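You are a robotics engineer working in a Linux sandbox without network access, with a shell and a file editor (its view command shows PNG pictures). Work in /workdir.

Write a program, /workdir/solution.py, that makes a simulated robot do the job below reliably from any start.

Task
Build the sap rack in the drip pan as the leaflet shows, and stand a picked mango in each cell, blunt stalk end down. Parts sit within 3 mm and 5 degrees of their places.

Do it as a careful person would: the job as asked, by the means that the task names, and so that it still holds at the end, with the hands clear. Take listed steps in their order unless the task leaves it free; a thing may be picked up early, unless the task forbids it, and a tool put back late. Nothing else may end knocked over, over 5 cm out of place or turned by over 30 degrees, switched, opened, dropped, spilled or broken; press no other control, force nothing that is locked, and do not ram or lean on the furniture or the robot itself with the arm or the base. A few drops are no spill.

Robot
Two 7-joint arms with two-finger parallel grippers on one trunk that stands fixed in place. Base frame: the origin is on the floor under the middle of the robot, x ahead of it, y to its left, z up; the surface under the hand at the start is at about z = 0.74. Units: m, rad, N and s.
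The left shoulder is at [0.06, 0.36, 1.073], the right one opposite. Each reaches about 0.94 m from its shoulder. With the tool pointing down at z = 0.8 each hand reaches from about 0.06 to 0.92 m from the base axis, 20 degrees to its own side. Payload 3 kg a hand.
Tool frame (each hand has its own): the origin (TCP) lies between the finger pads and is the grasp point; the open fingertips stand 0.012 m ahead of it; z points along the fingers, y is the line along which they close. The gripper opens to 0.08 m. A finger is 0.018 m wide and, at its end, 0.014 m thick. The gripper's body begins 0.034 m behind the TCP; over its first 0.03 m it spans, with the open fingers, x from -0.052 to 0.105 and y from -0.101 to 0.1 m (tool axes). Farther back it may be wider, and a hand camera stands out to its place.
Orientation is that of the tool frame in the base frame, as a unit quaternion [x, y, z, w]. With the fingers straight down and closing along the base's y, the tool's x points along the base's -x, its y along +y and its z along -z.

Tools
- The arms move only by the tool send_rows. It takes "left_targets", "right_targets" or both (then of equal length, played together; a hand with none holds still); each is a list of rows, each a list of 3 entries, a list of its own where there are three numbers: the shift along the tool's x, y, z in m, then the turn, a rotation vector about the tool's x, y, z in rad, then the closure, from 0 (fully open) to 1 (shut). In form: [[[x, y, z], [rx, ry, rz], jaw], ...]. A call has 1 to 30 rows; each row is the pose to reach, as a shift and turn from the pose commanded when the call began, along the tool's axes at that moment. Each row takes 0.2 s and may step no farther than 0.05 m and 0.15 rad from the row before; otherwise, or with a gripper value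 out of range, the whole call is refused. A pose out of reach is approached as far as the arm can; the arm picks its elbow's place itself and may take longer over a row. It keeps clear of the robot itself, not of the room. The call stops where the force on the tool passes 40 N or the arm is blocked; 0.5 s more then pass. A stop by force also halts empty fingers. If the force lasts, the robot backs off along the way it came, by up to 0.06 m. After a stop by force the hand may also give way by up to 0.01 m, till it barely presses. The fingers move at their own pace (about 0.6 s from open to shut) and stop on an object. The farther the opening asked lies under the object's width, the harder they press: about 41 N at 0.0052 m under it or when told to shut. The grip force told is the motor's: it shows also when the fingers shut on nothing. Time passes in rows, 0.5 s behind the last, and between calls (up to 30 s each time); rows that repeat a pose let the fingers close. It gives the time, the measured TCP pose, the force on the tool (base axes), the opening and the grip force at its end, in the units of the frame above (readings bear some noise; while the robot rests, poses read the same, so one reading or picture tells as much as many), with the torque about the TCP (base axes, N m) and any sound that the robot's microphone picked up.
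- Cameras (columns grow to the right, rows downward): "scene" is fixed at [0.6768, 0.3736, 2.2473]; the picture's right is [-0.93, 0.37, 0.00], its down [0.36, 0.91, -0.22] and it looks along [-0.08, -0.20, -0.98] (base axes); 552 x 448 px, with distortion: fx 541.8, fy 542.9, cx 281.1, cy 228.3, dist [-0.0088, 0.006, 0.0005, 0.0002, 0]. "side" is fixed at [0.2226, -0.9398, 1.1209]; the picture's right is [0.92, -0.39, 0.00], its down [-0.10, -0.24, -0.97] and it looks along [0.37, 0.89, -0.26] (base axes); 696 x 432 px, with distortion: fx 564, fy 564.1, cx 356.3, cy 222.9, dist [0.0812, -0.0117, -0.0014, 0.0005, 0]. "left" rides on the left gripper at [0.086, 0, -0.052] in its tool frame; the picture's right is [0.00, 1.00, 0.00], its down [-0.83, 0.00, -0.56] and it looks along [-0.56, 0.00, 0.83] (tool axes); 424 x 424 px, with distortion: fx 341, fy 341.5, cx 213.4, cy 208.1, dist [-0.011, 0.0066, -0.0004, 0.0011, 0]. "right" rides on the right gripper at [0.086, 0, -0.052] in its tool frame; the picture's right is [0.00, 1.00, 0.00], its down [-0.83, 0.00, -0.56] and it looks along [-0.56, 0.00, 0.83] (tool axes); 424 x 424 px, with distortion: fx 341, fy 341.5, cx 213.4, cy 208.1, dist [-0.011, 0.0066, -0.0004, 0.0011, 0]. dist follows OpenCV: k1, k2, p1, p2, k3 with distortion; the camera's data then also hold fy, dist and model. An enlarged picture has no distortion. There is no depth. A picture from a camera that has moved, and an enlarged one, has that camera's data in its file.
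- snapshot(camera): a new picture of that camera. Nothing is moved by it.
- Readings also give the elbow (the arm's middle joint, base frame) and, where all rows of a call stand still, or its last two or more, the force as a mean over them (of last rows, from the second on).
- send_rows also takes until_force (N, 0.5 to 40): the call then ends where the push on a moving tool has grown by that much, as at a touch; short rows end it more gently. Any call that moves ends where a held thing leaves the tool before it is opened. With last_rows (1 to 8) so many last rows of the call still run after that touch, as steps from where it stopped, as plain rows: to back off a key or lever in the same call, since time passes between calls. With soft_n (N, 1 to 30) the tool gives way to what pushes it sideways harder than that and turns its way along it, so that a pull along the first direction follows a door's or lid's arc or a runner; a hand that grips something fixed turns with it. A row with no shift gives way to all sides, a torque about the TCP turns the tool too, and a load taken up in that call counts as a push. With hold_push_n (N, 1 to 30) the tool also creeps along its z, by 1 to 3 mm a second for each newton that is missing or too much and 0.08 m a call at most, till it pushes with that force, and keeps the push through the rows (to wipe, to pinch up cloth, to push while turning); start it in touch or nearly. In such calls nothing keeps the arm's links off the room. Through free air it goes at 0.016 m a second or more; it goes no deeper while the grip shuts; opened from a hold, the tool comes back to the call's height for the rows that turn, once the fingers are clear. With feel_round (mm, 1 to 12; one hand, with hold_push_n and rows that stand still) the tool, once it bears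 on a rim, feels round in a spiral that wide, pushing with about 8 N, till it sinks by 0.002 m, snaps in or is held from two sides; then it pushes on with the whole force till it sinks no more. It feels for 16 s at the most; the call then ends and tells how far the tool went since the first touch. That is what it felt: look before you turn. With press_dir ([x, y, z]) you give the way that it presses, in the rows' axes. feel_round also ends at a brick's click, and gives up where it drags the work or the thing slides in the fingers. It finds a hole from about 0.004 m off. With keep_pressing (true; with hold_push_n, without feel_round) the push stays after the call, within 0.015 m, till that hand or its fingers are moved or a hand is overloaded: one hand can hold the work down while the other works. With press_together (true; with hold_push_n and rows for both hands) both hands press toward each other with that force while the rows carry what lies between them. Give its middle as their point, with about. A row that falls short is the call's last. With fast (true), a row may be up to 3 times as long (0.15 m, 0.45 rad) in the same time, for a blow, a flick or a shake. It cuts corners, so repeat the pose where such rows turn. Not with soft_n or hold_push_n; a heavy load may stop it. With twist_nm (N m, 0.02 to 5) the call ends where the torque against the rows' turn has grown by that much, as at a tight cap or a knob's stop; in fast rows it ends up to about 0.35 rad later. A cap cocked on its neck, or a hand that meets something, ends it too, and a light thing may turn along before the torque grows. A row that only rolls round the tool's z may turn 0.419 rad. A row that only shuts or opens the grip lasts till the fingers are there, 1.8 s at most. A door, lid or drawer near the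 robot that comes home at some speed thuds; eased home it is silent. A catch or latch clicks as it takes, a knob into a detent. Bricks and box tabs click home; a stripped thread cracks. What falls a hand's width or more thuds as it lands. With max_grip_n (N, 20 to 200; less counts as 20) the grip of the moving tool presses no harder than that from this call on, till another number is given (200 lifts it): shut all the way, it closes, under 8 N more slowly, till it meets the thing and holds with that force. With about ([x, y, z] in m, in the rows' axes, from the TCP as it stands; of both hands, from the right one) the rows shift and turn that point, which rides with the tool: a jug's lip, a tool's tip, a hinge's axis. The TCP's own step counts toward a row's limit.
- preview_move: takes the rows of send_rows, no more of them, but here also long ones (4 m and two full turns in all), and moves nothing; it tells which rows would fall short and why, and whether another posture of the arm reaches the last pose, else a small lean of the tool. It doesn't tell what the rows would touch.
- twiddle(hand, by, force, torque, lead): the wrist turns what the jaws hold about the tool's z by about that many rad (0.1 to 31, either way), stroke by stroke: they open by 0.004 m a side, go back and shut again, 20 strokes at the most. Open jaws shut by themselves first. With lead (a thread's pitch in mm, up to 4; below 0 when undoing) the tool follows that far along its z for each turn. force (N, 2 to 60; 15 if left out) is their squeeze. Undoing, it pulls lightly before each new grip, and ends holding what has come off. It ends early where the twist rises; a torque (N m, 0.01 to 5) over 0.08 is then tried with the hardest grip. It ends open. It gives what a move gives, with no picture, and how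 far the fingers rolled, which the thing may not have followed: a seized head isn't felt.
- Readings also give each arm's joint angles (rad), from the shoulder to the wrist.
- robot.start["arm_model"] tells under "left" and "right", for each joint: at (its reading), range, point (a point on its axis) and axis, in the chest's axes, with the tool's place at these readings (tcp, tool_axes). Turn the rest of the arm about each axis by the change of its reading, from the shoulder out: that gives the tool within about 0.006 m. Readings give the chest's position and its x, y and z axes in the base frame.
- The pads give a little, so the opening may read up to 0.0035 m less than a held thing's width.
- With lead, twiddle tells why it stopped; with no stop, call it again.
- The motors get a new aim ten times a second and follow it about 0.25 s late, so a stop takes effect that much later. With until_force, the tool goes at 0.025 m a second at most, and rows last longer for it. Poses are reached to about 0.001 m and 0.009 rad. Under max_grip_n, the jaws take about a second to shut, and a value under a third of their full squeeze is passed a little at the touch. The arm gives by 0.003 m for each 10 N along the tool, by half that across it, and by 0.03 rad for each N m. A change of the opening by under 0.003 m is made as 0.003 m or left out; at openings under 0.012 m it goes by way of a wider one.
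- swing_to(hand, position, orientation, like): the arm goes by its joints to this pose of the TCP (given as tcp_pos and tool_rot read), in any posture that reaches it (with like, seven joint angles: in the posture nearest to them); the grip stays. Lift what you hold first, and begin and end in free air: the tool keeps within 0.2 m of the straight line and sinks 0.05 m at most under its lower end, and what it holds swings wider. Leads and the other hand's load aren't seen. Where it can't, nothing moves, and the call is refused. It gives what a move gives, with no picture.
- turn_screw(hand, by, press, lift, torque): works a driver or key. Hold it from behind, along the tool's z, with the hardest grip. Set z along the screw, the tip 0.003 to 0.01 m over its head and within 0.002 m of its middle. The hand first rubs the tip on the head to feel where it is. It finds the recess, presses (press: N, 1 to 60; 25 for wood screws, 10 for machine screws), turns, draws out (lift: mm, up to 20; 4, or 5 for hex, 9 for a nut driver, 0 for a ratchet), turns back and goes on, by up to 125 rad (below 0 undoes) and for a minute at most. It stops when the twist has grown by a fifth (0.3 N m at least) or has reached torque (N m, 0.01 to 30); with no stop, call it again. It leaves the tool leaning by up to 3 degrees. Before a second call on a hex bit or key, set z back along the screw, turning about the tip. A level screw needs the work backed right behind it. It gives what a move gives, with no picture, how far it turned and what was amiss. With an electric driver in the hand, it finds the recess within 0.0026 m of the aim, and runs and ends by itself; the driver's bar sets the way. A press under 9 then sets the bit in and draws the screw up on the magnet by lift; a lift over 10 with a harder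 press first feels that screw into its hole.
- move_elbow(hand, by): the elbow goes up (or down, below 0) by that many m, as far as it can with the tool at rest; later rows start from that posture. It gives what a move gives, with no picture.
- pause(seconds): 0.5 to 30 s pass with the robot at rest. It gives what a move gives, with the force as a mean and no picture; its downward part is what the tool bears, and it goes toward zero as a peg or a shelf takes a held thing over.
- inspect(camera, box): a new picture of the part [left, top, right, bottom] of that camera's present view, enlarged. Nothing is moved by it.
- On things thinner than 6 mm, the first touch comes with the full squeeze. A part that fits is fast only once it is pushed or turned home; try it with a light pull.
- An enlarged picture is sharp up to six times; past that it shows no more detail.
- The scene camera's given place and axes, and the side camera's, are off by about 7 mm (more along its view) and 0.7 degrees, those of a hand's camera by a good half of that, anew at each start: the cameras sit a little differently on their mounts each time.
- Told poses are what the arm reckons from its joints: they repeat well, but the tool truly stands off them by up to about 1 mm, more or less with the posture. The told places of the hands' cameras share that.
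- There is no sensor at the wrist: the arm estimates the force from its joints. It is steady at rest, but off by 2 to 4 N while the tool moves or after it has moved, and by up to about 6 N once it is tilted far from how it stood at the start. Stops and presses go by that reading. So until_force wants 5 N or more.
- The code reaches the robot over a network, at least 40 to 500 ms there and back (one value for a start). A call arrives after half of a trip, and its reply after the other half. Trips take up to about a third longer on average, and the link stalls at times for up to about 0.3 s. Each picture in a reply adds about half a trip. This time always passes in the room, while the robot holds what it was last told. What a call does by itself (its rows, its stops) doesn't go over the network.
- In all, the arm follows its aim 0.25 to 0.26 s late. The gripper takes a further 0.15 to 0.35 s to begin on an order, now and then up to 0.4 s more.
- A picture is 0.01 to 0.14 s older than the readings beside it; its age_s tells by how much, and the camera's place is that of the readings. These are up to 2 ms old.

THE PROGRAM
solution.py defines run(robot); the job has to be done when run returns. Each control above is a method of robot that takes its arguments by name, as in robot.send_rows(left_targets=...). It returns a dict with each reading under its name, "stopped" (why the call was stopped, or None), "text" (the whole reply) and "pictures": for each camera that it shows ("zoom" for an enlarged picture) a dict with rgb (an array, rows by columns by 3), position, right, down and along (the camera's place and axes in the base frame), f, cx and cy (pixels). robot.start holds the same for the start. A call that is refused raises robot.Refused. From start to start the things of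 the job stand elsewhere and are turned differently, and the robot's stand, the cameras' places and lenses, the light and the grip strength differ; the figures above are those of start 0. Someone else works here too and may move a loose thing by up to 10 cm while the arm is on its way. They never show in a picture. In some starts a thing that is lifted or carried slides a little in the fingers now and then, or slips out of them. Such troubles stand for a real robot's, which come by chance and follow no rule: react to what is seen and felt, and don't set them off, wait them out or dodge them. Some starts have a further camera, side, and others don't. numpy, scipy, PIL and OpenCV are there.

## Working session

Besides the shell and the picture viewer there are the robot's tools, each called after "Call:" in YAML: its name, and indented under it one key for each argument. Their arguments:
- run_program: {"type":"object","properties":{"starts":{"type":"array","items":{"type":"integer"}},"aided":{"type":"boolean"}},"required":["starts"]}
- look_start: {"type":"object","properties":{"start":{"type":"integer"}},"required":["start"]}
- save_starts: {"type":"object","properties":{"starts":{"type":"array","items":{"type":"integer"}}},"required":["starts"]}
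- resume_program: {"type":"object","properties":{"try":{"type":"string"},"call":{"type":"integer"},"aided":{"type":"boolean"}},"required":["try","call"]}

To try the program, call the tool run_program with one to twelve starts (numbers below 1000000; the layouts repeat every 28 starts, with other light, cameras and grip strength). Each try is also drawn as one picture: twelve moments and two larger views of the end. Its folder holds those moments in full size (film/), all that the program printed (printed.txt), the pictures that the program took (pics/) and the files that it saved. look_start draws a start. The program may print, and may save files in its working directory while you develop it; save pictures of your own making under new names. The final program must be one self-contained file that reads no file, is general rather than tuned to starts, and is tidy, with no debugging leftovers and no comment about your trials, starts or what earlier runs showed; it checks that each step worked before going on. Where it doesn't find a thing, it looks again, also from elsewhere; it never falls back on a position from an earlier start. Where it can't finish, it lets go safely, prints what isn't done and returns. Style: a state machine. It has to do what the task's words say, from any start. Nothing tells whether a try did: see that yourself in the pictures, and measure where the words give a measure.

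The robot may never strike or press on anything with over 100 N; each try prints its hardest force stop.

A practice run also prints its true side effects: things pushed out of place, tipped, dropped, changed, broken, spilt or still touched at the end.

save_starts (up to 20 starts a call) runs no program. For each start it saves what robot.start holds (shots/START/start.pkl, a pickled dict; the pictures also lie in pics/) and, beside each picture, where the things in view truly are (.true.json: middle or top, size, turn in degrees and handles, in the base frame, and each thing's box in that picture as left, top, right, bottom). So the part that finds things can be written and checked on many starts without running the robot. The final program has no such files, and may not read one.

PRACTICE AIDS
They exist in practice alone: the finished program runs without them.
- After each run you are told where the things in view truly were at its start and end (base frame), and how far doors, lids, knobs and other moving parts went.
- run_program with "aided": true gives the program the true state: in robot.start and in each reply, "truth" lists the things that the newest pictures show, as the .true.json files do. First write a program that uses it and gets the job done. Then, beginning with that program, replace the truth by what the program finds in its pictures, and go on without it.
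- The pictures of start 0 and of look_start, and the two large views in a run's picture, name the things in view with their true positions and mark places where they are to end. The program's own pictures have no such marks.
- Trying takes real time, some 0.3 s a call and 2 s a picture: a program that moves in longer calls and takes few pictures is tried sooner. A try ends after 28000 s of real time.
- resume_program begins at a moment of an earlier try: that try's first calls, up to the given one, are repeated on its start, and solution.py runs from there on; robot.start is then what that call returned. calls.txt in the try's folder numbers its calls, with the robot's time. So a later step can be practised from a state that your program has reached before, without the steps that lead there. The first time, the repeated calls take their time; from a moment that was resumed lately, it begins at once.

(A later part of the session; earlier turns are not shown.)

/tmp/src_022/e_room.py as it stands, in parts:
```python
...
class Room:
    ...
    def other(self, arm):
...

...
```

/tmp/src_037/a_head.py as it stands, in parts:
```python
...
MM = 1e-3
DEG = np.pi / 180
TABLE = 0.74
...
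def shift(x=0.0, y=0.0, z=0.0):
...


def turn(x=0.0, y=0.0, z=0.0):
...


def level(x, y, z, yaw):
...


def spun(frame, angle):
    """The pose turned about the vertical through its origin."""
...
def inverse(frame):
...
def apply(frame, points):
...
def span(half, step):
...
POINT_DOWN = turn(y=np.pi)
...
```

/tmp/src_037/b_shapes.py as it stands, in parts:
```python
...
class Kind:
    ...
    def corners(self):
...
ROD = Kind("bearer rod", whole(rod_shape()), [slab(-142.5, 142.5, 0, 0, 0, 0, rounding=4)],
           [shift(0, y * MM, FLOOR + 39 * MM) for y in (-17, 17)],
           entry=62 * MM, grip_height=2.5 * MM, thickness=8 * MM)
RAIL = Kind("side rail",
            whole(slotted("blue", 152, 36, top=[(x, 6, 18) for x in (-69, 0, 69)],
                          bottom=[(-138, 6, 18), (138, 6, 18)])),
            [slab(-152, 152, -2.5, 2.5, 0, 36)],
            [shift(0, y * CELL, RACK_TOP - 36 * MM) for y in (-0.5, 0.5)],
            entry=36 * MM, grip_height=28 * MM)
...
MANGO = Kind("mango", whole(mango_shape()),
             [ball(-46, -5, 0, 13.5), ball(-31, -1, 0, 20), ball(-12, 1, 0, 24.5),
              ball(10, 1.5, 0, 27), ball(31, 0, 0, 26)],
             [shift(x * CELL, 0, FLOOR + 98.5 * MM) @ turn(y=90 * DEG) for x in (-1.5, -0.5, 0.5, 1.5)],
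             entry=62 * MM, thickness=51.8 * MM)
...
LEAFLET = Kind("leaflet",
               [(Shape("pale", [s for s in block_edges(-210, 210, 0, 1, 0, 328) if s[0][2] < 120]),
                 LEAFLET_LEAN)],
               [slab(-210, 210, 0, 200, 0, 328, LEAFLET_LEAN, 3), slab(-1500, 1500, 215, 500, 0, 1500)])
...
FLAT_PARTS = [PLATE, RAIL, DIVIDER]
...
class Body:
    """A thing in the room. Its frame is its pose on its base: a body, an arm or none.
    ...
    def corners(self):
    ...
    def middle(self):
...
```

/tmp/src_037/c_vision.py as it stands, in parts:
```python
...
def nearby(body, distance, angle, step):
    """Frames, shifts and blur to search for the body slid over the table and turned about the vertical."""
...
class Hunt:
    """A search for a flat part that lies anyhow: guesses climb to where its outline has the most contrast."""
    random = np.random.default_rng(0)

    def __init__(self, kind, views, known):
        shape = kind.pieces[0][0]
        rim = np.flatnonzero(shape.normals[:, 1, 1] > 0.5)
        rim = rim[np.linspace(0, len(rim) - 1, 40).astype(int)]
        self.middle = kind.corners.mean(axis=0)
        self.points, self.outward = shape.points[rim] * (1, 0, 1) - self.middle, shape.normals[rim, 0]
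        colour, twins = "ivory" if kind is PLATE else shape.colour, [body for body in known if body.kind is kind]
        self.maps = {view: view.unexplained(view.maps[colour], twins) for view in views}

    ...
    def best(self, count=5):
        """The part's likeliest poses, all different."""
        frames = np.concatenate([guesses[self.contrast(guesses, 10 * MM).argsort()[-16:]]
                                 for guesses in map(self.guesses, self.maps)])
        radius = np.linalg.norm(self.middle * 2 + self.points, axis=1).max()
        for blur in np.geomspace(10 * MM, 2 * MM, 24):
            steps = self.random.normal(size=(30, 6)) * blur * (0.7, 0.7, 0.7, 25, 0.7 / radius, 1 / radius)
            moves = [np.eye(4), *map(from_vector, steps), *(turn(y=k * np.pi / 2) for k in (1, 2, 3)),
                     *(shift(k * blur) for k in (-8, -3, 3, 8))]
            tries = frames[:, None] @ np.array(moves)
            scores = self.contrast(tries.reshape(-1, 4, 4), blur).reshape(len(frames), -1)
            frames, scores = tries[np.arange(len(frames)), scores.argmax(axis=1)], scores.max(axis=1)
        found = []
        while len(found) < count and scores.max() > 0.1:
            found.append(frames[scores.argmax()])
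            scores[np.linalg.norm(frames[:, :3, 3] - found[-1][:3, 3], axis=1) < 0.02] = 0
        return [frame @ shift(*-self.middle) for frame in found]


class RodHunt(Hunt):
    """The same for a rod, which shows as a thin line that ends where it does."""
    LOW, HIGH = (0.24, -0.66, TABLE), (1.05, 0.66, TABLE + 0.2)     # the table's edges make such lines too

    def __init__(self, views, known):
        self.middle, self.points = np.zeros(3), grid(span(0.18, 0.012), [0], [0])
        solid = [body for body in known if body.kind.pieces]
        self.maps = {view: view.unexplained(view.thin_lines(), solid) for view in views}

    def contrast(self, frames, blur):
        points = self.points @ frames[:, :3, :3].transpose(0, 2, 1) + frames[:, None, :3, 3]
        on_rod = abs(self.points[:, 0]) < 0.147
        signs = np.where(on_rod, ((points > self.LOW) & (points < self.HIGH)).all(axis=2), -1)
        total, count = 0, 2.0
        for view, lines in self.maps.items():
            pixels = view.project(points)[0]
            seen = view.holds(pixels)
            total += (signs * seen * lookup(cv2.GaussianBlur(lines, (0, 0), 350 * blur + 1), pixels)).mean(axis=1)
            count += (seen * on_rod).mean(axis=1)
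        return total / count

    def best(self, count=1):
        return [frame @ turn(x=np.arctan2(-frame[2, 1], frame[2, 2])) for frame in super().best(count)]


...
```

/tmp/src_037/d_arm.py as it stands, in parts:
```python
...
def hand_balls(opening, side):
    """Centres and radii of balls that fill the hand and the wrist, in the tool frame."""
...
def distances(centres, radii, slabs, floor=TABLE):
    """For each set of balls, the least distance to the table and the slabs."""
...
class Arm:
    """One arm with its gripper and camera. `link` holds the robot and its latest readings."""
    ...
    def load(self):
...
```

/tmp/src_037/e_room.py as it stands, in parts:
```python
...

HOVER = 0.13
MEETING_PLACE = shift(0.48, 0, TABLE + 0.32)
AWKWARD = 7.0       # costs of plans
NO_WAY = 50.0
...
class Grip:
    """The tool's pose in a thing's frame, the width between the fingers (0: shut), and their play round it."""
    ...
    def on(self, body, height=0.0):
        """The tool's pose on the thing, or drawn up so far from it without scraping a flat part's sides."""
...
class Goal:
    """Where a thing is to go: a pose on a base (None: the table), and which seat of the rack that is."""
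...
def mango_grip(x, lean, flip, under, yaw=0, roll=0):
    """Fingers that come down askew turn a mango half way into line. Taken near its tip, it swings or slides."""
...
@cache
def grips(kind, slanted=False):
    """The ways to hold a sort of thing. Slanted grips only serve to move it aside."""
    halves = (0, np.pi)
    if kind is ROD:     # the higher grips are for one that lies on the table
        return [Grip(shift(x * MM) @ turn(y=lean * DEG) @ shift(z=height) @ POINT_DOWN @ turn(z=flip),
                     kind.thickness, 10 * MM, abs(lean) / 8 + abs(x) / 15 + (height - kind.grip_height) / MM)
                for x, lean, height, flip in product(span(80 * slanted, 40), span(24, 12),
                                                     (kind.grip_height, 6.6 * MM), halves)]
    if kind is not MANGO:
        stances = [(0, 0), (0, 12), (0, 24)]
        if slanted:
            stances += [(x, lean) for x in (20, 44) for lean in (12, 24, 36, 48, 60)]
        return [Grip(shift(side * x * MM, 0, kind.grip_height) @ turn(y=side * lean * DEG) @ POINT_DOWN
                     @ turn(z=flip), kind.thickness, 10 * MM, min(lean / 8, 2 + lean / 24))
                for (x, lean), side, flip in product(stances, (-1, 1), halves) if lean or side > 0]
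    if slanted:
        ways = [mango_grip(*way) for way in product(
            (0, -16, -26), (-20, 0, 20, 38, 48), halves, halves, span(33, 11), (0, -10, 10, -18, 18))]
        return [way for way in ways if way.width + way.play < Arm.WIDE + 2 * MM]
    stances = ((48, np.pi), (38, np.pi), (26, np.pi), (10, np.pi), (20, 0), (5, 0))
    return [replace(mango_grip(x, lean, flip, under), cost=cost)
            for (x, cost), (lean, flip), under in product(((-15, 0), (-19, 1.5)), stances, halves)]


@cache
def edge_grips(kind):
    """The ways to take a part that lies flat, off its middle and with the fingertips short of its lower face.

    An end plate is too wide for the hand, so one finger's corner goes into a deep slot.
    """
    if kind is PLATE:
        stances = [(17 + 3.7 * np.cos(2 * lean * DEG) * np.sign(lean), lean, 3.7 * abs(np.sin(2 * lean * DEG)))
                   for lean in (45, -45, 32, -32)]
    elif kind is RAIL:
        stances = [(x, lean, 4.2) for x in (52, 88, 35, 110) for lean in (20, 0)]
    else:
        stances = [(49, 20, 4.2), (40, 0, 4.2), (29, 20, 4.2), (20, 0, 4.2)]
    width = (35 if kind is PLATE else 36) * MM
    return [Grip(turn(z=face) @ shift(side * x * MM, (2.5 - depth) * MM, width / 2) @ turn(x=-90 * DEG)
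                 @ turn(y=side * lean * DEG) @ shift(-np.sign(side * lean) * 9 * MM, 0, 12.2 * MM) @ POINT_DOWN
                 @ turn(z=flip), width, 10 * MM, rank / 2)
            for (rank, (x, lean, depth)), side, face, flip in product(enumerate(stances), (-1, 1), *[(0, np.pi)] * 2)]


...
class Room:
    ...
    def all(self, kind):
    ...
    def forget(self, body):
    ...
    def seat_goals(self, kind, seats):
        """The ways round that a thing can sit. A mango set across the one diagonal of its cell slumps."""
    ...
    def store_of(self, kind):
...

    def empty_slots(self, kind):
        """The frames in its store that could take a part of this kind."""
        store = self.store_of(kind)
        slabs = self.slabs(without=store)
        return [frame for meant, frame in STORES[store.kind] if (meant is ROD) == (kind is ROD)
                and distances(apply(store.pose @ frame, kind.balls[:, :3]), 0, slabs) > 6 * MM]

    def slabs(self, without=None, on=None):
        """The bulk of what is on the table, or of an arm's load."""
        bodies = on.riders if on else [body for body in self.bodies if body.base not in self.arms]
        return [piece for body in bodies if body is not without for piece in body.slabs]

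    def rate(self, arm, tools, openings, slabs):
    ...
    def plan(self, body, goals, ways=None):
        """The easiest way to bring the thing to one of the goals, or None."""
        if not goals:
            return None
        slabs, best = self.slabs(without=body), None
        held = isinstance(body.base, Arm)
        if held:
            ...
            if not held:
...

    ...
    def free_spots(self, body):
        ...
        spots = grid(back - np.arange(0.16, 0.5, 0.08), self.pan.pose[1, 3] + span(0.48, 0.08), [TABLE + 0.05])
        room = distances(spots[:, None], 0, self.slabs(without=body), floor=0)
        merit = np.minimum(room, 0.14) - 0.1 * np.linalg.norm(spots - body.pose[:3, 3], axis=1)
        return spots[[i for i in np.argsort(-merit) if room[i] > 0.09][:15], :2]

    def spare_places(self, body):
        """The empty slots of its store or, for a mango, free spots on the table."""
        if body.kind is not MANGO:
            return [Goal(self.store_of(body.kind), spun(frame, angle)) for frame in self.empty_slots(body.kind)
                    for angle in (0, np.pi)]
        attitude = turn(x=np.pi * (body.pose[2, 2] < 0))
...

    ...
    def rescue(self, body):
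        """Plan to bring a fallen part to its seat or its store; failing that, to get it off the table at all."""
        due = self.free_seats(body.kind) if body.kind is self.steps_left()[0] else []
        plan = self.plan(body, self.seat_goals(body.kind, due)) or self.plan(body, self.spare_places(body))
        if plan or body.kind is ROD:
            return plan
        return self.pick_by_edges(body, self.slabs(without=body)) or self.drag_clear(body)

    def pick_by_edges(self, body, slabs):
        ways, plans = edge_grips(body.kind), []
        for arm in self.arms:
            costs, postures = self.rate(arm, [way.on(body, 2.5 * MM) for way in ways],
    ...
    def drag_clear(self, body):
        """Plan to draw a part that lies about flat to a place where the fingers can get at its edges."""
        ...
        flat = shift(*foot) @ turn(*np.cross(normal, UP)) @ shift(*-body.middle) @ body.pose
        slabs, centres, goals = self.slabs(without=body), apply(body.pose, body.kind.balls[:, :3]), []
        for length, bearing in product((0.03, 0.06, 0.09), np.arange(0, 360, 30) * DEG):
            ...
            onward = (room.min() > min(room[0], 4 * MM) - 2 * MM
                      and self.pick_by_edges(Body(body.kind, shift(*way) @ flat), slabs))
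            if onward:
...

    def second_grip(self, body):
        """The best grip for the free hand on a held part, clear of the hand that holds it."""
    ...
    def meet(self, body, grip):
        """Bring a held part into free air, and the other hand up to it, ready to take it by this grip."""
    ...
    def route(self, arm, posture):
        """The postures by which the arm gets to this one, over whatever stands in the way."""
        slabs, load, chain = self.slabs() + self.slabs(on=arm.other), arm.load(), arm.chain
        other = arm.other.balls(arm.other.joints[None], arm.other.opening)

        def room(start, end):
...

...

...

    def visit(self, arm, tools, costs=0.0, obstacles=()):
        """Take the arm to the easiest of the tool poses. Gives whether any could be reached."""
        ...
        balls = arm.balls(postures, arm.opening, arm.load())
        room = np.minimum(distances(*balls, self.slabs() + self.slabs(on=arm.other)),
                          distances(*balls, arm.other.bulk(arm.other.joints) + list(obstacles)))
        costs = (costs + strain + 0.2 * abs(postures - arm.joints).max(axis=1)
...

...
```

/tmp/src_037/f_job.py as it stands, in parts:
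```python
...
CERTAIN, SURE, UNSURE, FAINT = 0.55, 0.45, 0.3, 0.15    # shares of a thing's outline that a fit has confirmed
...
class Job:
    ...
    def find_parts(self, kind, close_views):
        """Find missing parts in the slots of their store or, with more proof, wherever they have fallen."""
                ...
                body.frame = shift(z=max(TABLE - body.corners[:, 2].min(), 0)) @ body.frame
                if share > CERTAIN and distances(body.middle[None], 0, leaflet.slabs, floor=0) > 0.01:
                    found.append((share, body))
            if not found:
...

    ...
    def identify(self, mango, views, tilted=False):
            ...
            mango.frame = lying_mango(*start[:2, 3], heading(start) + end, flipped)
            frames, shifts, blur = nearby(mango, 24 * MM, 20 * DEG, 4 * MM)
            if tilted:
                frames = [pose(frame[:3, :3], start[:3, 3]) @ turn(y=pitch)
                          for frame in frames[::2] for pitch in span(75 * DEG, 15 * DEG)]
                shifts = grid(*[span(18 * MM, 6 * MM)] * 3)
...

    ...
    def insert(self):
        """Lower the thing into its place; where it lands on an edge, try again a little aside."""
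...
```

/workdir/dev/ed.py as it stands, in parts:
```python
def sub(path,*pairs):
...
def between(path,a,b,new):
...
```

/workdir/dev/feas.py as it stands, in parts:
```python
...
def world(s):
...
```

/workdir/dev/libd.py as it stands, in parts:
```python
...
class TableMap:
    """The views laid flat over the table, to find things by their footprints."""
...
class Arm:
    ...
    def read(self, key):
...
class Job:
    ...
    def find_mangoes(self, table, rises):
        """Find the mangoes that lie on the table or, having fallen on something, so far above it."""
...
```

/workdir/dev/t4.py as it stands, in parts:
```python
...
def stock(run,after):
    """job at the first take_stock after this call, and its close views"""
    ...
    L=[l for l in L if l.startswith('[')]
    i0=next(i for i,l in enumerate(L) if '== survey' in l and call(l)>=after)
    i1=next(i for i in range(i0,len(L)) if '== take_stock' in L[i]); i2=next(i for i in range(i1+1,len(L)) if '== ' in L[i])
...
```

```bash
cd /workdir; cat > dev/u2.py <<'E'
import sys; sys.path.insert(0,'/workdir/dev')
from rep import *
hand=hand_balls(0,1); hand=hand[hand[:,2]<-0.03]
for w in grips(MANGO)[::2]:
    ds=[distances(apply(w.frame,h[None,:3]),h[None,3],MANGO.slabs,floor=-1) for h in hand]
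    print(round(np.degrees(np.arcsin(w.frame[0,2]))),round(w.frame[0,3]/MM),round(w.frame[0,0],1),f'{min(ds)/MM:.1f}',hand[np.argmin(ds)]/MM)
E
python3 dev/u2.py; cat runs/0[23]*/debug.txt | grep " plan .*mango" | grep -o "seat [N0-9].*camx [-0-9.]*" | sed 's/seat [0-9] /seat /; s/cost [0-9.]* //' | sort | uniq -c | sort -rn; python3 dev/rp.py 028_start45 | cut -c1-900
```

```text
48 -15 0.7 -0.0 [-11.   0. -41.   7.]
38 -15 0.8 4.2 [-11.   0. -41.   7.]
26 -15 0.9 7.1 [-11.   0. -41.   7.]
10 -15 1.0 8.6 [  0.    0.  -53.   20.5]
20 -15 -0.9 8.8 [ 11.   0. -41.   7.]
5 -15 -1.0 8.4 [  0.    0.  -53.   20.5]
48 -19 0.7 1.6 [-11.   0. -41.   7.]
38 -19 0.8 6.0 [-11.   0. -41.   7.]
26 -19 0.9 8.4 [  0.    0.  -53.   20.5]
10 -19 1.0 9.7 [  0.    0.  -53.   20.5]
20 -19 -0.9 9.7 [  0.    0.  -53.   20.5]
5 -19 -1.0 9.1 [  0.    0.  -53.   20.5]
    106 seat lean 26 x -15 camx 0.9
     46 seat lean 48 x -15 camx 0.7
     33 seat lean 10 x -15 camx 1.0
     22 seat lean 5 x -19 camx -1.0
     14 seat lean 38 x -15 camx 0.8
     14 seat lean 20 x -19 camx -0.9
     14 seat lean 10 x -19 camx 1.0
      8 seat lean 26 x -19 camx 0.9
      5 seat lean 48 x -19 camx 0.7
      5 seat lean 20 x -15 camx -0.9
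      5 seat None lean 37 x -16 camx 0.8
      5 seat None lean -20 x -16 camx -0.9
      4 seat lean 5 x -24 camx -1.0
      4 seat lean 38 x -19 camx 0.8
      4 seat None lean -20 x 0 camx 0.9
      4 seat None lean -20 x 0 camx -0.9
      4 seat None lean -2 x 0 camx 1.0
      3 seat lean 37 x -21 camx 0.8
      3 seat lean 20 x -24 camx -0.9
      3 seat None lean 33 x -13 camx 0.7
      3 seat None lean 0 x 0 camx 1.0
      3 seat None lean 0 x 0 camx -1.0
      3 seat None lean -20 x -16 camx 0.9
      2 seat lean 10 x -24 camx 1.0
      2 seat None lean 33 x -15 camx 0.8
      2 seat None lean 18 x -16 camx 0.9
      2 seat None lean 18 x -16 camx -0.9
      2 seat None lean 0 x -16 camx -1.0
      2 seat None lean -21 x 0 camx 0.9
      1 seat lean 8 x -17 camx -1.0
      1 seat lean 5 x -23 camx -1.0
      1 seat lean 48 x -18 camx 0.7
      1 seat lean 48 x -17 camx 0.7
      1 seat lean 33 x -20 camx 0.8
      1 seat lean 32 x -17 camx 0.9
      1 seat lean 32 x -16 camx 0.9
      1 seat lean 31 x -18 camx 0.9
      1 seat lean 31 x -16 camx 0.9
      1 seat lean 29 x -17 camx 0.9
      1 seat lean 27 x -22 camx 0.9
      1 seat lean 19 x -29 camx -0.9
      1 seat lean 16 x -28 camx -1.0
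      1 seat lean 16 x -19 camx 1.0
      1 seat lean 15 x -26 camx -1.0
      1 seat lean 14 x -16 camx 1.0
      1 seat lean 12 x -27 camx -1.0
      1 seat lean 11 x -23 camx -1.0
      1 seat None lean 47 x -16 camx 0.7
      1 seat None lean 44 x -19 camx 0.7
      1 seat None lean 38 x -20 camx 0.8
      1 seat None lean 37 x -26 camx 0.8
      1 seat None lean 36 x 0 camx 0.8
      1 seat None lean 36 x -16 camx 0.8
      1 seat None lean 35 x -26 camx 0.8
      1 seat None lean 35 x -20 camx 0.8
      1 seat None lean 35 x -16 camx 0.8
      1 seat None lean 34 x -25 camx 0.8
      1 seat None lean 34 x -15 camx 0.8
      1 seat None lean 33 x -23 camx 0.7
      1 seat None lean 29 x -19 camx 0.6
      1 seat None lean 28 x -13 camx 0.7
      1 seat None lean 18 x 0 camx 0.9
      1 seat None lean 18 x 0 camx -0.9
      1 seat None lean 0 x -16 camx 1.0
      1 seat None lean -20 x -26 camx -0.9
      1 seat None lean -2 x -1 camx 1.0
      1 seat None lean -19 x 1 camx -0.9
      1 seat None lean -19 x 0 camx 0.9
      1 seat None lean -18 x 0 camx 0.9
028_start45 pla0r pla1l ~ins {f104 pla 0.31 -6,0,-2,0,1,0} {f105 pla 0.31 2,0,-2,0,-3,0} ~ins ~ins rod0l rod1l rai0l rai1l div0r div1l {f174 div 0.08 -0,0,-7,0,3,0} {f175 div 0.87 -0,0,-5,0,-1,0} div1l div2l man0l(20,-19,up,az0) ~gra ref[471] ref[472] ref[473] ref[473] ref[474] ref[474] ref[474] ref[474] ref[474] NOWATCH {f197 man 1.00 4,-0,-1,0,1,0} L1 man1r(48,-15,un,az45) {f206 man 0.88 1,0,-3,1,0,0} L16 man2r(10,-19,un,az0) {f218 man 0.73 -1,-1,-3,-1,0,1} L7 man3l(26,-15,un,az135) {f234 man 0.89 1,-0,-1,4,1,0} L3 T:t88 h121,t88 h124,t77 h133,t90 h120
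```

```bash
cd /workdir/dev; cat ed.py; cat t6.py; python3 - <<'E'
from ed import *
between('e_room.py','''@cache
def grips(kind, slanted=False):''','''@cache
def edge_grips(kind):''','''def mango_grips(slanted):
    if slanted:
        ways = [mango_grip(*way) for way in product(
            (0, -16, -26), (-20, 0, 20, 38, 48), HALVES, HALVES, span(33, 11), (0, -10, 10, -18, 18))]
        return [way for way in ways if way.width + way.play < Arm.WIDE + 2 * MM]
    stances = ((48, np.pi), (38, np.pi), (26, np.pi), (10, np.pi), (20, 0), (5, 0))
    return [replace(mango_grip(x, lean, flip, under), cost=cost)
            for (x, cost), (lean, flip), under in product(((-15, 0), (-19, 1.5)), stances, HALVES)]


def rod_grips(slanted):
    """The higher grips are for a rod that lies on the table."""
    return [Grip(shift(x * MM) @ turn(y=lean * DEG) @ shift(z=height) @ POINT_DOWN @ turn(z=flip),
                 ROD.thickness, 10 * MM, abs(lean) / 8 + abs(x) / 15 + (height - ROD.grip_height) / MM)
            for x, lean, height, flip in product(span(80 * slanted, 40), span(24, 12),
                                                 (ROD.grip_height, 6.6 * MM), HALVES)]


def face_grips(kind, slanted):
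    stances = [(0, 0), (0, 12), (0, 24)]
    if slanted:
        stances += [(x, lean) for x in (20, 44) for lean in (12, 24, 36, 48, 60)]
    return [Grip(shift(side * x * MM, 0, kind.grip_height) @ turn(y=side * lean * DEG) @ POINT_DOWN @ turn(z=flip),
                 kind.thickness, 10 * MM, min(lean / 8, 2 + lean / 24))
            for (x, lean), side, flip in product(stances, (-1, 1), HALVES) if lean or side > 0]


@cache
def grips(kind, slanted=False):
    """The ways to hold a sort of thing with only the fingers meeting it. Slanted grips are for awkward places."""
    ways = mango_grips(slanted) if kind is MANGO else rod_grips(slanted) if kind is ROD else face_grips(kind, slanted)
    hand = np.array([row for row in hand_balls(0, 1) if row[2] < -0.03])
    return [way for way in ways
            if distances(apply(way.frame, hand[:, :3]), hand[:, 3], kind.slabs, floor=-1) > -0.5 * MM]


def foot_grips(kind):
    """The ways to take a flat part that stands on its head."""
    headlong = shift(z=kind.corners[:, 2].max()) @ turn(y=np.pi)
    return [replace(way, frame=headlong @ way.frame) for way in grips(kind, slanted=True)]


''')
sub('e_room.py',
('''HOVER = 0.13
''','''HOVER = 0.13
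HALVES = (0, np.pi)
'''),
('''            for (rank, (x, lean, depth)), side, face, flip in product(enumerate(stances), (-1, 1), *[(0, np.pi)] * 2)]''',
 '''            for (rank, (x, lean, depth)), side, face, flip in product(enumerate(stances), (-1, 1), HALVES, HALVES)]'''),
('''    def empty_slots(self, kind):
        """The frames in its store that could take a part of this kind."""
        store = self.store_of(kind)
        slabs = self.slabs(without=store)
''','''    def empty_slots(self, kind, *leaving):
        """The frames in its store that could take a part of this kind."""
        store = self.store_of(kind)
        slabs = self.slabs(store, *leaving)
'''),
('''    def slabs(self, without=None, on=None):
        """The bulk of what is on the table, or of an arm's load."""
        bodies = on.riders if on else [body for body in self.bodies if body.base not in self.arms]
        return [piece for body in bodies if body is not without for piece in body.slabs]
''','''    def slabs(self, *without):
        """The bulk of what is on the table, leaving out these bodies."""
        return [piece for body in self.bodies if body.base not in self.arms and body not in without
                for piece in body.slabs]

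    def obstacles(self, arm):
        """The same with the other arm's load."""
        return self.slabs() + [piece for body in arm.other.riders for piece in body.slabs]
'''),
('''slabs, best = self.slabs(without=body), None''','''slabs, best = self.slabs(body), None'''),
('''self.slabs(without=body), floor=0)
        merit''','''self.slabs(body), floor=0)
        merit'''),
('''            return [Goal(self.store_of(body.kind), spun(frame, angle)) for frame in self.empty_slots(body.kind)
                    for angle in (0, np.pi)]''','''            return [Goal(self.store_of(body.kind), spun(frame, angle))
                    for frame, angle in product(self.empty_slots(body.kind, body), HALVES)]'''),
('''        plan = self.plan(body, self.seat_goals(body.kind, due)) or self.plan(body, self.spare_places(body))
        if plan or body.kind is ROD:
            return plan
        return self.pick_by_edges(body, self.slabs(without=body)) or self.drag_clear(body)

    def pick_by_edges(self, body, slabs):
        ways, plans = edge_grips(body.kind), []
''','''        seats = self.seat_goals(body.kind, due)
        plan = (self.plan(body, seats) or self.plan(body, self.spare_places(body))
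                or self.plan(body, seats, grips(body.kind, slanted=True)))
        if plan or body.kind is ROD:
            return plan
        return self.pick_up(body, self.slabs(body)) or self.drag_clear(body)

    def pick_up(self, body, slabs):
        """Plan to take a flat part in a way that only serves to pass it to the other hand."""
        ways, plans = edge_grips(body.kind) + foot_grips(body.kind), []
'''),
('''slabs, centres, goals = self.slabs(without=body), apply''','''slabs, centres, goals = self.slabs(body), apply'''),
('''self.pick_by_edges(Body(''','''self.pick_up(Body('''),
('''slabs, load, chain = self.slabs() + self.slabs(on=arm.other), arm.load(), arm.chain''','''slabs, load, chain = self.obstacles(arm), arm.load(), arm.chain'''),
('''    def visit(self, arm, tools, costs=0.0, obstacles=()):''','''    def visit(self, arm, tools, costs=0.0, reserved=()):'''),
('''distances(*balls, self.slabs() + self.slabs(on=arm.other)),''','''distances(*balls, self.obstacles(arm)),'''),
('''+ list(obstacles)))''','''+ list(reserved)))'''),
)
sub('c_vision.py',
('''    random = np.random.default_rng(0)

''','''    LEAST_CONTRAST = 0.1
    random = np.random.default_rng(0)

'''),
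('''scores.max() > 0.1:''','''scores.max() > self.LEAST_CONTRAST:'''),
('''    LOW, HIGH = (0.24''','''    LEAST_CONTRAST = 0.27
    LOW, HIGH = (0.24'''))
sub('f_job.py',
('''                if share > CERTAIN and distances(body.middle[None], 0, leaflet.slabs, floor=0) > 0.01:
''','''                if (share > (UNSURE if kind is ROD else CERTAIN)
                        and distances(body.middle[None], 0, leaflet.slabs, floor=0) > 0.01):
'''),
('''nearby(mango, 24 * MM, 20 * DEG, 4 * MM)''','''nearby(mango, 24 * MM, 45 * DEG, 4 * MM)'''),
('''for frame in frames[::2] for pitch''','''for frame in frames[::3] for pitch'''))
E
cd ..; grep -n "without=\|on=" src/*.py; ./build.sh debug
```

```text
def sub(path,*pairs):
    path='/workdir/src/'+path
    s=open(path).read()
    for a,b in pairs:
        assert s.count(a)==1,(path,a,s.count(a))
        s=s.replace(a,b)
    open(path,'w').write(s)
def between(path,a,b,new):
    path='/workdir/src/'+path
    s=open(path).read(); i=s.index(a); j=s.index(b,i) if b else len(s)
    open(path,'w').write(s[:i]+new+s[j:])
import sys,time; sys.path.insert(0,'/workdir/dev')
from feas import *
job,r=world(0); room=job.room; room.bodies.append(Body(LEAFLET,level(0.82,0.03,TABLE,-np.pi/2)))
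room.travel=lambda arm,q: got.append((arm,q))
for kind in FLAT_PARTS:
    for arm in job.arms:
        o=[]
        for way in edge_grips(kind)[::3][:8]:
            b=Body(kind,inverse(way.frame),arm); arm.riders=[b]
            arm.link.readings=dict(r.start,**{arm.name+'_gripper_width':way.width})
            g=room.second_grip(b); got=[]; room.meet(b,g)
            o.append('/'.join(f"{a.side*(a.chain.forward(q[None])[0][0]@shift(z=-d))[1,3]*100:.0f}" for (a,q),d in zip(got,(0.26,0.13))))
            arm.riders=[]
        print(kind.name,arm.name,*o)
src/a_head.py:31:def pose(rotation=np.eye(3), position=(0, 0, 0)):
src/a_head.py:38:    return pose(position=(x, y, z))
src/b_shapes.py:293:    def pieces(self, without=()):
src/c_vision.py:241:                for shape, local in body.pieces(without=bodies):
src/d_arm.py:216:            reply = self.link.call("swing_to", hand=self.name, position=tool[:3, 3].tolist(),
src/d_arm.py:217:                                   orientation=Rotation.from_matrix(tool[:3, :3]).as_quat().tolist(),
```

```bash
cd /workdir; cat > dev/u4.py <<'E'
import sys; sys.path.insert(0,'/workdir/dev')
from t4 import *
def show(p): return p and (p.arm.name, p.goal and p.goal.seat, round(p.cost,1), (p.grip.frame[:3,3]/MM).round(), p.grip.frame[:3,2].round(2))
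for run,c,kind in (('037_start73',147,ROD),('037_start73',219,ROD),('037_start73',287,ROD),('037_start73',561,ROD),('037_start67',153,ROD),('037_start67',234,ROD),('037_start70',359,RAIL),('037_start70',437,RAIL)):
    job,close=stock(run,c); room=job.room
    for b in room.all(kind):
        if b.base is None: room.forget(b)
    job.find_parts(kind,close)
    print(run,c,[((b.middle/MM).round(),b.seat,show(room.rescue(b)) if b.base is None else '') for b in room.all(kind)])
E
python3 dev/u4.py
cat > dev/t6.py <<'E'
import sys,time; sys.path.insert(0,'/workdir/dev')
from feas import *
job,r=world(0); room=job.room; room.bodies.append(Body(LEAFLET,level(0.82,0.03,TABLE,-np.pi/2)))
room.travel=lambda arm,q: got.append((arm,q))
for kind in FLAT_PARTS:
  for name,ways in (('edge',edge_grips(kind)),('foot',foot_grips(kind)),('face',grips(kind,True))):
    for arm in job.arms[:1]:
        o=[]
        for way in ways[::3]:
            b=Body(kind,inverse(way.frame),arm); arm.riders=[b]
            arm.link.readings=dict(r.start,**{arm.name+'_gripper_width':way.width})
            try:
                g=room.second_grip(b); got=[]; room.meet(b,g); o.append(f'{g.frame[0,3]/MM:.0f}/{np.degrees(np.arcsin(g.frame[0,2])):.0f}')
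            except Setback as e: o.append('NO:'+str(e)[4:9]+f'({way.frame[0,3]/MM:.0f},{np.degrees(np.arcsin(way.frame[0,2])):.0f})')
            arm.riders=[]
        print(kind.name,name,arm.name,*o)
E
python3 dev/t6.py
```

```text
037_start73 147 [(array([650., 465., 761.]), None, ''), (array([599., 353., 768.]), None, ('left', None, np.float64(5.6), array([80.,  0.,  2.]), array([ 0.,  0., -1.])))]
037_start73 219 [(array([534., 136., 784.]), 1, ''), (array([576., 487., 757.]), None, ('left', 0, np.float64(0.4), array([0., 0., 2.]), array([ 0.,  0., -1.])))]
037_start73 287 [(array([534., 136., 784.]), 1, ''), (array([575., 487., 758.]), None, ('left', 0, np.float64(0.4), array([0., 0., 2.]), array([ 0.,  0., -1.])))]
037_start73 561 [(array([534., 136., 784.]), 1, ''), (array([576., 487., 757.]), None, ('left', 0, np.float64(0.4), array([0., 0., 2.]), array([ 0.,  0., -1.])))]
037_start67 153 [(array([581., 461., 761.]), None, ''), (array([520., 193., 801.]), None, ('right', 1, np.float64(0.8), array([0., 0., 2.]), array([ 0.,  0., -1.])))]
037_start67 234 [(array([462., 103., 784.]), 1, ''), (array([514., 194., 798.]), None, ('right', 0, np.float64(0.9), array([0., 0., 2.]), array([ 0.,  0., -1.])))]
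037_start70 359 [(array([534., 450., 768.]), None, ''), (array([433.,  24., 785.]), None, ('right', None, np.float64(0.3), array([0., 0., 8.]), array([-0.,  0.,  1.])))]
037_start70 437 [(array([383., 124., 822.]), 1, ''), (array([434.,  25., 786.]), None, ('right', None, np.float64(0.3), array([0., 0., 8.]), array([-0.,  0.,  1.])))]
end plate edge right 0/0 0/0 0/0 -44/12 44/-12 -44/12 -20/12 -20/12 -44/12 44/-12 -44/12
end plate foot right 0/0 0/0 0/0 0/0 0/0 0/0 0/0 0/0 0/0 0/0 0/0 0/0 0/0 0/0 0/0 0/0 0/0
end plate face right NO:other(0,0) NO:other(0,12) 44/-60 -44/60 NO:other(20,-12) 44/-60 44/-24 -44/24 -44/36 44/-12 44/-48 -44/48 -44/60 44/-36 44/-12 -44/12 -20/12
side rail edge right 0/0 0/0 0/0 0/-12 0/12 0/-12 0/0 0/12 20/-12 0/0 20/-12 20/-12 -44/12 44/-12 -44/36 -20/12 0/0 0/0 0/0 0/0 0/0 0/0
side rail foot right -44/12 -44/12 -44/12 -44/12 -44/12 44/-12 0/0 0/0
side rail face right NO:other(0,0) NO:other(0,12) NO:other(0,24) NO:other(-20,12) NO:other(-20,24) NO:other(20,-36) NO:other(44,-12) NO:other(44,-24)
cell divider edge right 0/0 0/0 0/0 20/-12 -20/12 20/-12 -20/12 -44/12 44/-60 -44/12 44/-12
cell divider foot right -44/12 -44/12 -44/12 -44/12 44/-12 -44/12 -44/12 44/-12 44/-12 -44/12 0/0 0/0 0/0 0/0 0/0 0/0 0/0
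cell divider face right NO:other(0,0) NO:other(0,12) 44/-60 -44/60 NO:other(20,-12) 44/-60 44/-24 -44/24 -44/36 44/-12 44/-48 -44/48 -44/60 44/-36 44/-12 -44/12 -20/12
```

```bash
cd /workdir
cat > dev/u5.py <<'E'
import sys,glob; sys.path.insert(0,'/workdir/dev')
from t4 import *
for d in sorted(glob.glob('runs/03[0467]_*')):
    run=d[5:]; L=open(d+'/debug.txt').read().split('\n')
    calls=[int(l[1:l.index(']')]) for l in L if '== survey' in l]
    out=[]
    for c in calls[:6]:
        try: job,close=stock(run,c)
        except Exception as e: continue
        room=job.room
        if c==0: job.views=job.views[:8]
        held=[m for m in room.all(MANGO) if m.base is not None]
        for m in room.all(MANGO):
            if m.base is None: room.forget(m)
        sh=[]; ident=job.identify
        def f(*a,**k):
            s=ident(*a,**k); sh.append(s); return s
        job.identify=f
        job.find_mangoes(TableMap(job.views),(0,))
        out.append(f'{c}:{len(room.all(MANGO))}['+','.join(f'{s*100:.0f}' for s in sh)+']')
    print(run,*out,flush=True)
E
nohup python3 dev/u5.py > /tmp/u5.txt 2>&1 &
(cat dev/libd.py dev/sab.py; echo "SAB_KINDS=[ROD,DIVIDER,MANGO]; SAB_MODES=['store','store','way','goal']; SAB_SEED=2") > solution.py
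```

```text
(no output)
```

Call:
run_program:
  starts: [84,85,86,87,88,89]
  aided: true

```text
start 84: the program ran to its end; ended at 1151 s after 730 calls; force stops 0; side effects: none; picture: runs/038_start84/film.png
truly, at the start (base frame, m): drip pan middle [0.527, 0.002, 0.753], turned 78.0 degrees; end plate middle [0.5, -0.352, 0.795], turned 35.0 degrees; end plate middle [0.524, -0.387, 0.795], turned 35.0 degrees; cell divider middle [0.428, -0.249, 0.766], turned 35.0 degrees; cell divider middle [0.452, -0.283, 0.766], turned 35.0 degrees; cell divider middle [0.476, -0.318, 0.766], turned 35.0 degrees; bearer rod middle [0.566, 0.362, 0.761], turned -88.0 degrees; side rail middle [0.65, 0.365, 0.766], turned -88.0 degrees; bearer rod middle [0.608, 0.363, 0.761], turned -88.0 degrees; side rail middle [0.692, 0.367, 0.766], turned -88.0 degrees; picked mango middle [0.695, -0.232, 0.763], turned 1.0 degrees; picked mango middle [0.677, -0.324, 0.763], turned -5.0 degrees; picked mango middle [0.732, -0.422, 0.763], turned 17.0 degrees; picked mango middle [0.688, 0.05, 0.763], turned -91.0 degrees; rail rest middle [0.629, 0.364, 0.751], turned -88.0 degrees; plate stand middle [0.476, -0.318, 0.75], turned -55.0 degrees
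truly, at the end (base frame, m): drip pan middle [0.527, 0.002, 0.753], turned 78.0 degrees; end plate middle [0.556, 0.137, 0.792], turned 168.0 degrees; end plate middle [0.498, -0.133, 0.792], turned -12.0 degrees; cell divider middle [0.527, 0.002, 0.822], turned 168.0 degrees; cell divider middle [0.542, 0.07, 0.822], turned 168.0 degrees; cell divider middle [0.512, -0.065, 0.822], turned 168.0 degrees; bearer rod middle [0.544, -0.002, 0.784], turned -102.0 degrees; side rail middle [0.561, -0.005, 0.822], turned 78.0 degrees; bearer rod middle [0.51, 0.006, 0.784], turned 78.0 degrees; side rail middle [0.493, 0.009, 0.821], turned -102.0 degrees; picked mango middle [0.536, 0.038, 0.838], turned -121.0 degrees; picked mango middle [0.555, 0.105, 0.839], turned -150.0 degrees; picked mango middle [0.51, -0.104, 0.841], turned 142.0 degrees; picked mango middle [0.522, -0.032, 0.84], turned -50.0 degrees
carry: the bearer rod has slipped out of the fingers
carry: the cell divider has slipped out of the fingers
carry: the mango has slipped out of the fingers
The rack is built and the mangoes stand in it.

start 85: the program ran to its end; ended at 1214 s after 757 calls; force stops 0; side effects: none; picture: runs/038_start85/film.png
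truly, at the start (base frame, m): drip pan middle [0.602, -0.063, 0.753], turned -98.0 degrees; end plate middle [0.513, -0.416, 0.795], turned -19.0 degrees; end plate middle [0.499, -0.455, 0.795], turned -19.0 degrees; cell divider middle [0.554, -0.296, 0.766], turned -19.0 degrees; cell divider middle [0.54, -0.336, 0.766], turned -19.0 degrees; cell divider middle [0.527, -0.376, 0.766], turned -19.0 degrees; bearer rod middle [0.688, 0.312, 0.761], turned -74.0 degrees; side rail middle [0.769, 0.334, 0.766], turned -74.0 degrees; bearer rod middle [0.728, 0.323, 0.761], turned -74.0 degrees; side rail middle [0.81, 0.346, 0.766], turned -74.0 degrees; picked mango middle [0.77, -0.259, 0.763], turned 3.0 degrees; picked mango middle [0.711, -0.374, 0.763], turned -5.0 degrees; picked mango middle [0.691, -0.48, 0.763], turned -13.0 degrees; picked mango middle [0.773, -0.112, 0.763], turned -59.0 degrees; plate stand middle [0.527, -0.376, 0.75], turned -109.0 degrees; rail rest middle [0.749, 0.329, 0.751], turned -74.0 degrees
truly, at the end (base frame, m): drip pan middle [0.602, -0.063, 0.753], turned -98.0 degrees; end plate middle [0.619, 0.074, 0.792], turned 172.0 degrees; end plate middle [0.584, -0.2, 0.792], turned -7.0 degrees; cell divider middle [0.611, 0.006, 0.821], turned -7.0 degrees; cell divider middle [0.594, -0.131, 0.821], turned -8.0 degrees; cell divider middle [0.602, -0.063, 0.821], turned -7.0 degrees; bearer rod middle [0.619, -0.066, 0.784], turned -97.0 degrees; side rail middle [0.568, -0.058, 0.821], turned -97.0 degrees; bearer rod middle [0.584, -0.062, 0.784], turned -97.0 degrees; side rail middle [0.636, -0.067, 0.821], turned -97.0 degrees; picked mango middle [0.593, -0.167, 0.841], turned -171.0 degrees; picked mango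 middle [0.604, -0.099, 0.839], turned -177.0 degrees; picked mango middle [0.609, -0.027, 0.84], turned -61.0 degrees; picked mango middle [0.614, 0.036, 0.838], turned 73.0 degrees
carry: the bearer rod has slipped out of the fingers
grasp: a thing has slipped out of the fingers
carry: the cell divider has slipped out of the fingers
carry: the mango has slipped out of the fingers
The rack is built and the mangoes stand in it.

start 86: the program ran to its end; ended at 1349 s after 756 calls; force stops 0; side effects: none; picture: runs/038_start86/film.png
truly, at the start (base frame, m): drip pan middle [0.496, 0.1, 0.753], turned -13.0 degrees; end plate middle [0.457, -0.175, 0.795], turned -5.0 degrees; end plate middle [0.453, -0.217, 0.795], turned -5.0 degrees; cell divider middle [0.469, -0.05, 0.766], turned -5.0 degrees; cell divider middle [0.465, -0.091, 0.766], turned -5.0 degrees; cell divider middle [0.461, -0.133, 0.766], turned -5.0 degrees; bearer rod middle [0.596, 0.447, 0.761], turned -105.0 degrees; side rail middle [0.678, 0.425, 0.766], turned -105.0 degrees; bearer rod middle [0.637, 0.436, 0.761], turned -105.0 degrees; side rail middle [0.718, 0.414, 0.766], turned -105.0 degrees; picked mango middle [0.622, -0.168, 0.763], turned -9.0 degrees; picked mango middle [0.785, -0.269, 0.763], turned 12.0 degrees; picked mango middle [0.558, -0.324, 0.763], turned 10.0 degrees; picked mango middle [0.74, 0.088, 0.763], turned -86.0 degrees; plate stand middle [0.461, -0.133, 0.75], turned -95.0 degrees; rail rest middle [0.657, 0.43, 0.751], turned -105.0 degrees
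truly, at the end (base frame, m): drip pan middle [0.496, 0.1, 0.753], turned -13.0 degrees; end plate middle [0.63, 0.068, 0.792], turned 77.0 degrees; end plate middle [0.362, 0.132, 0.792], turned 77.0 degrees; cell divider middle [0.429, 0.116, 0.821], turned -103.0 degrees; cell divider middle [0.496, 0.1, 0.822], turned 77.0 degrees; cell divider middle [0.563, 0.084, 0.821], turned 77.0 degrees; bearer rod middle [0.492, 0.083, 0.784], turned -13.0 degrees; side rail middle [0.488, 0.066, 0.821], turned -13.0 degrees; bearer rod middle [0.502, 0.117, 0.784], turned -13.0 degrees; side rail middle [0.504, 0.134, 0.821], turned 167.0 degrees; picked mango middle [0.461, 0.11, 0.839], turned 25.0 degrees; picked mango middle [0.395, 0.125, 0.838], turned -19.0 degrees; picked mango middle [0.596, 0.078, 0.84], turned 25.0 degrees; picked mango middle [0.523, 0.095, 0.839], turned 4.0 degrees
carry: the bearer rod has slipped out of the fingers
carry: the cell divider has slipped out of the fingers
carry: the mango has slipped out of the fingers
The rack is built and the mangoes stand in it.

start 87: the program ran to its end; ended at 1280 s after 717 calls; force stops 0; side effects: none; picture: runs/038_start87/film.png
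truly, at the start (base frame, m): drip pan middle [0.449, 0.108, 0.753], turned 149.0 degrees; end plate middle [0.392, -0.259, 0.795], turned -36.0 degrees; end plate middle [0.367, -0.293, 0.795], turned -36.0 degrees; cell divider middle [0.466, -0.158, 0.766], turned -36.0 degrees; cell divider middle [0.441, -0.192, 0.766], turned -36.0 degrees; cell divider middle [0.417, -0.225, 0.766], turned -36.0 degrees; bearer rod middle [0.493, 0.442, 0.761], turned -103.0 degrees; side rail middle [0.576, 0.423, 0.766], turned -103.0 degrees; bearer rod middle [0.534, 0.433, 0.761], turned -103.0 degrees; side rail middle [0.617, 0.414, 0.766], turned -103.0 degrees; picked mango middle [0.712, -0.093, 0.763], turned 20.0 degrees; picked mango middle [0.599, -0.199, 0.763], turned 4.0 degrees; picked mango middle [0.643, -0.36, 0.763], turned 39.0 degrees; picked mango middle [0.713, 0.109, 0.763], turned -99.0 degrees; rail rest middle [0.555, 0.428, 0.751], turned -103.0 degrees; plate stand middle [0.417, -0.225, 0.75], turned -126.0 degrees
truly, at the end (base frame, m): drip pan middle [0.449, 0.108, 0.753], turned 149.0 degrees; end plate middle [0.331, 0.179, 0.792], turned -121.0 degrees; end plate middle [0.568, 0.037, 0.792], turned 59.0 degrees; cell divider middle [0.39, 0.144, 0.821], turned -121.0 degrees; cell divider middle [0.509, 0.072, 0.821], turned -121.0 degrees; cell divider middle [0.449, 0.108, 0.822], turned -121.0 degrees; bearer rod middle [0.458, 0.124, 0.784], turned -31.0 degrees; side rail middle [0.467, 0.138, 0.821], turned -31.0 degrees; bearer rod middle [0.439, 0.094, 0.784], turned -31.0 degrees; side rail middle [0.431, 0.079, 0.821], turned -31.0 degrees; picked mango middle [0.362, 0.165, 0.839], turned -42.0 degrees; picked mango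 middle [0.423, 0.126, 0.84], turned 43.0 degrees; picked mango middle [0.474, 0.095, 0.839], turned -18.0 degrees; picked mango middle [0.536, 0.061, 0.839], turned -85.0 degrees
carry: the bearer rod has slipped out of the fingers
carry: the cell divider has slipped out of the fingers
carry: the mango has slipped out of the fingers
The rack is built and the mangoes stand in it.

start 88: the program ran to its end; ended at 1642 s after 885 calls; force stops 1, the hardest at 40 N; side effects: none; picture: runs/038_start88/film.png
truly, at the start (base frame, m): drip pan middle [0.422, -0.014, 0.753], turned 146.0 degrees; end plate middle [0.459, -0.385, 0.795], turned -28.0 degrees; end plate middle [0.439, -0.422, 0.795], turned -28.0 degrees; cell divider middle [0.519, -0.275, 0.766], turned -28.0 degrees; cell divider middle [0.499, -0.312, 0.766], turned -28.0 degrees; cell divider middle [0.479, -0.348, 0.766], turned -28.0 degrees; bearer rod middle [0.444, 0.32, 0.761], turned -62.0 degrees; side rail middle [0.518, 0.36, 0.766], turned -62.0 degrees; bearer rod middle [0.481, 0.34, 0.761], turned -62.0 degrees; side rail middle [0.555, 0.38, 0.766], turned -62.0 degrees; picked mango middle [0.712, -0.219, 0.763], turned -8.0 degrees; picked mango middle [0.683, -0.317, 0.763], turned -15.0 degrees; picked mango middle [0.667, -0.435, 0.763], turned 11.0 degrees; picked mango middle [0.7, -0.098, 0.763], turned -81.0 degrees; plate stand middle [0.479, -0.348, 0.75], turned -118.0 degrees; rail rest middle [0.5, 0.35, 0.751], turned -62.0 degrees
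truly, at the end (base frame, m): drip pan middle [0.422, -0.014, 0.753], turned 146.0 degrees; end plate middle [0.536, -0.091, 0.792], turned 56.0 degrees; end plate middle [0.307, 0.063, 0.792], turned 56.0 degrees; cell divider middle [0.478, -0.053, 0.822], turned 56.0 degrees; cell divider middle [0.421, -0.014, 0.822], turned 56.0 degrees; cell divider middle [0.364, 0.024, 0.822], turned -124.0 degrees; bearer rod middle [0.431, 0.0, 0.784], turned -34.0 degrees; side rail middle [0.402, -0.042, 0.821], turned -34.0 degrees; bearer rod middle [0.411, -0.028, 0.784], turned -34.0 degrees; side rail middle [0.441, 0.014, 0.822], turned 146.0 degrees; picked mango middle [0.512, -0.067, 0.84], turned -125.0 degrees; picked mango middle [0.332, 0.049, 0.839], turned -33.0 degrees; picked mango middle [0.445, -0.029, 0.839], turned -18.0 degrees; picked mango middle [0.389, 0.011, 0.839], turned -29.0 degrees
carry: the bearer rod has slipped out of the fingers
carry: the cell divider has slipped out of the fingers
carry: the mango has slipped out of the fingers
The rack is built and the mangoes stand in it.

start 89: the program ran to its end; ended at 2054 s after 977 calls; force stops 3, the hardest at 40 N; side effects: none; picture: runs/038_start89/film.png
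truly, at the start (base frame, m): drip pan middle [0.454, 0.05, 0.753], turned -174.0 degrees; end plate middle [0.443, -0.221, 0.795], turned 34.0 degrees; end plate middle [0.466, -0.256, 0.795], turned 34.0 degrees; cell divider middle [0.373, -0.116, 0.766], turned 34.0 degrees; cell divider middle [0.396, -0.151, 0.766], turned 34.0 degrees; cell divider middle [0.42, -0.186, 0.766], turned 34.0 degrees; bearer rod middle [0.495, 0.362, 0.761], turned -78.0 degrees; side rail middle [0.577, 0.378, 0.766], turned -78.0 degrees; bearer rod middle [0.536, 0.37, 0.761], turned -78.0 degrees; side rail middle [0.619, 0.387, 0.766], turned -78.0 degrees; picked mango middle [0.605, -0.111, 0.763], turned -13.0 degrees; picked mango middle [0.701, -0.221, 0.763], turned 8.0 degrees; picked mango middle [0.622, -0.321, 0.763], turned 5.0 degrees; picked mango middle [0.725, 0.044, 0.763], turned -64.0 degrees; rail rest middle [0.557, 0.374, 0.751], turned -78.0 degrees; plate stand middle [0.42, -0.186, 0.75], turned -56.0 degrees
truly, at the end (base frame, m): drip pan middle [0.454, 0.05, 0.753], turned -174.0 degrees; end plate middle [0.591, 0.064, 0.792], turned 96.0 degrees; end plate middle [0.316, 0.034, 0.792], turned 96.0 degrees; cell divider middle [0.454, 0.049, 0.822], turned -84.0 degrees; cell divider middle [0.522, 0.056, 0.821], turned 96.0 degrees; cell divider middle [0.385, 0.041, 0.821], turned 96.0 degrees; bearer rod middle [0.452, 0.067, 0.784], turned -174.0 degrees; side rail middle [0.45, 0.083, 0.821], turned -174.0 degrees; bearer rod middle [0.456, 0.032, 0.784], turned -174.0 degrees; side rail middle [0.458, 0.014, 0.821], turned 6.0 degrees; picked mango middle [0.35, 0.033, 0.841], turned 96.0 degrees; picked mango middle [0.481, 0.054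, 0.839], turned 20.0 degrees; picked mango middle [0.418, 0.046, 0.838], turned 44.0 degrees; picked mango middle [0.554, 0.062, 0.838], turned -58.0 degrees
carry: the bearer rod has slipped out of the fingers
carry: the cell divider has slipped out of the fingers
carry: the mango has slipped out of the fingers
The rack is built and the mangoes stand in it.
```

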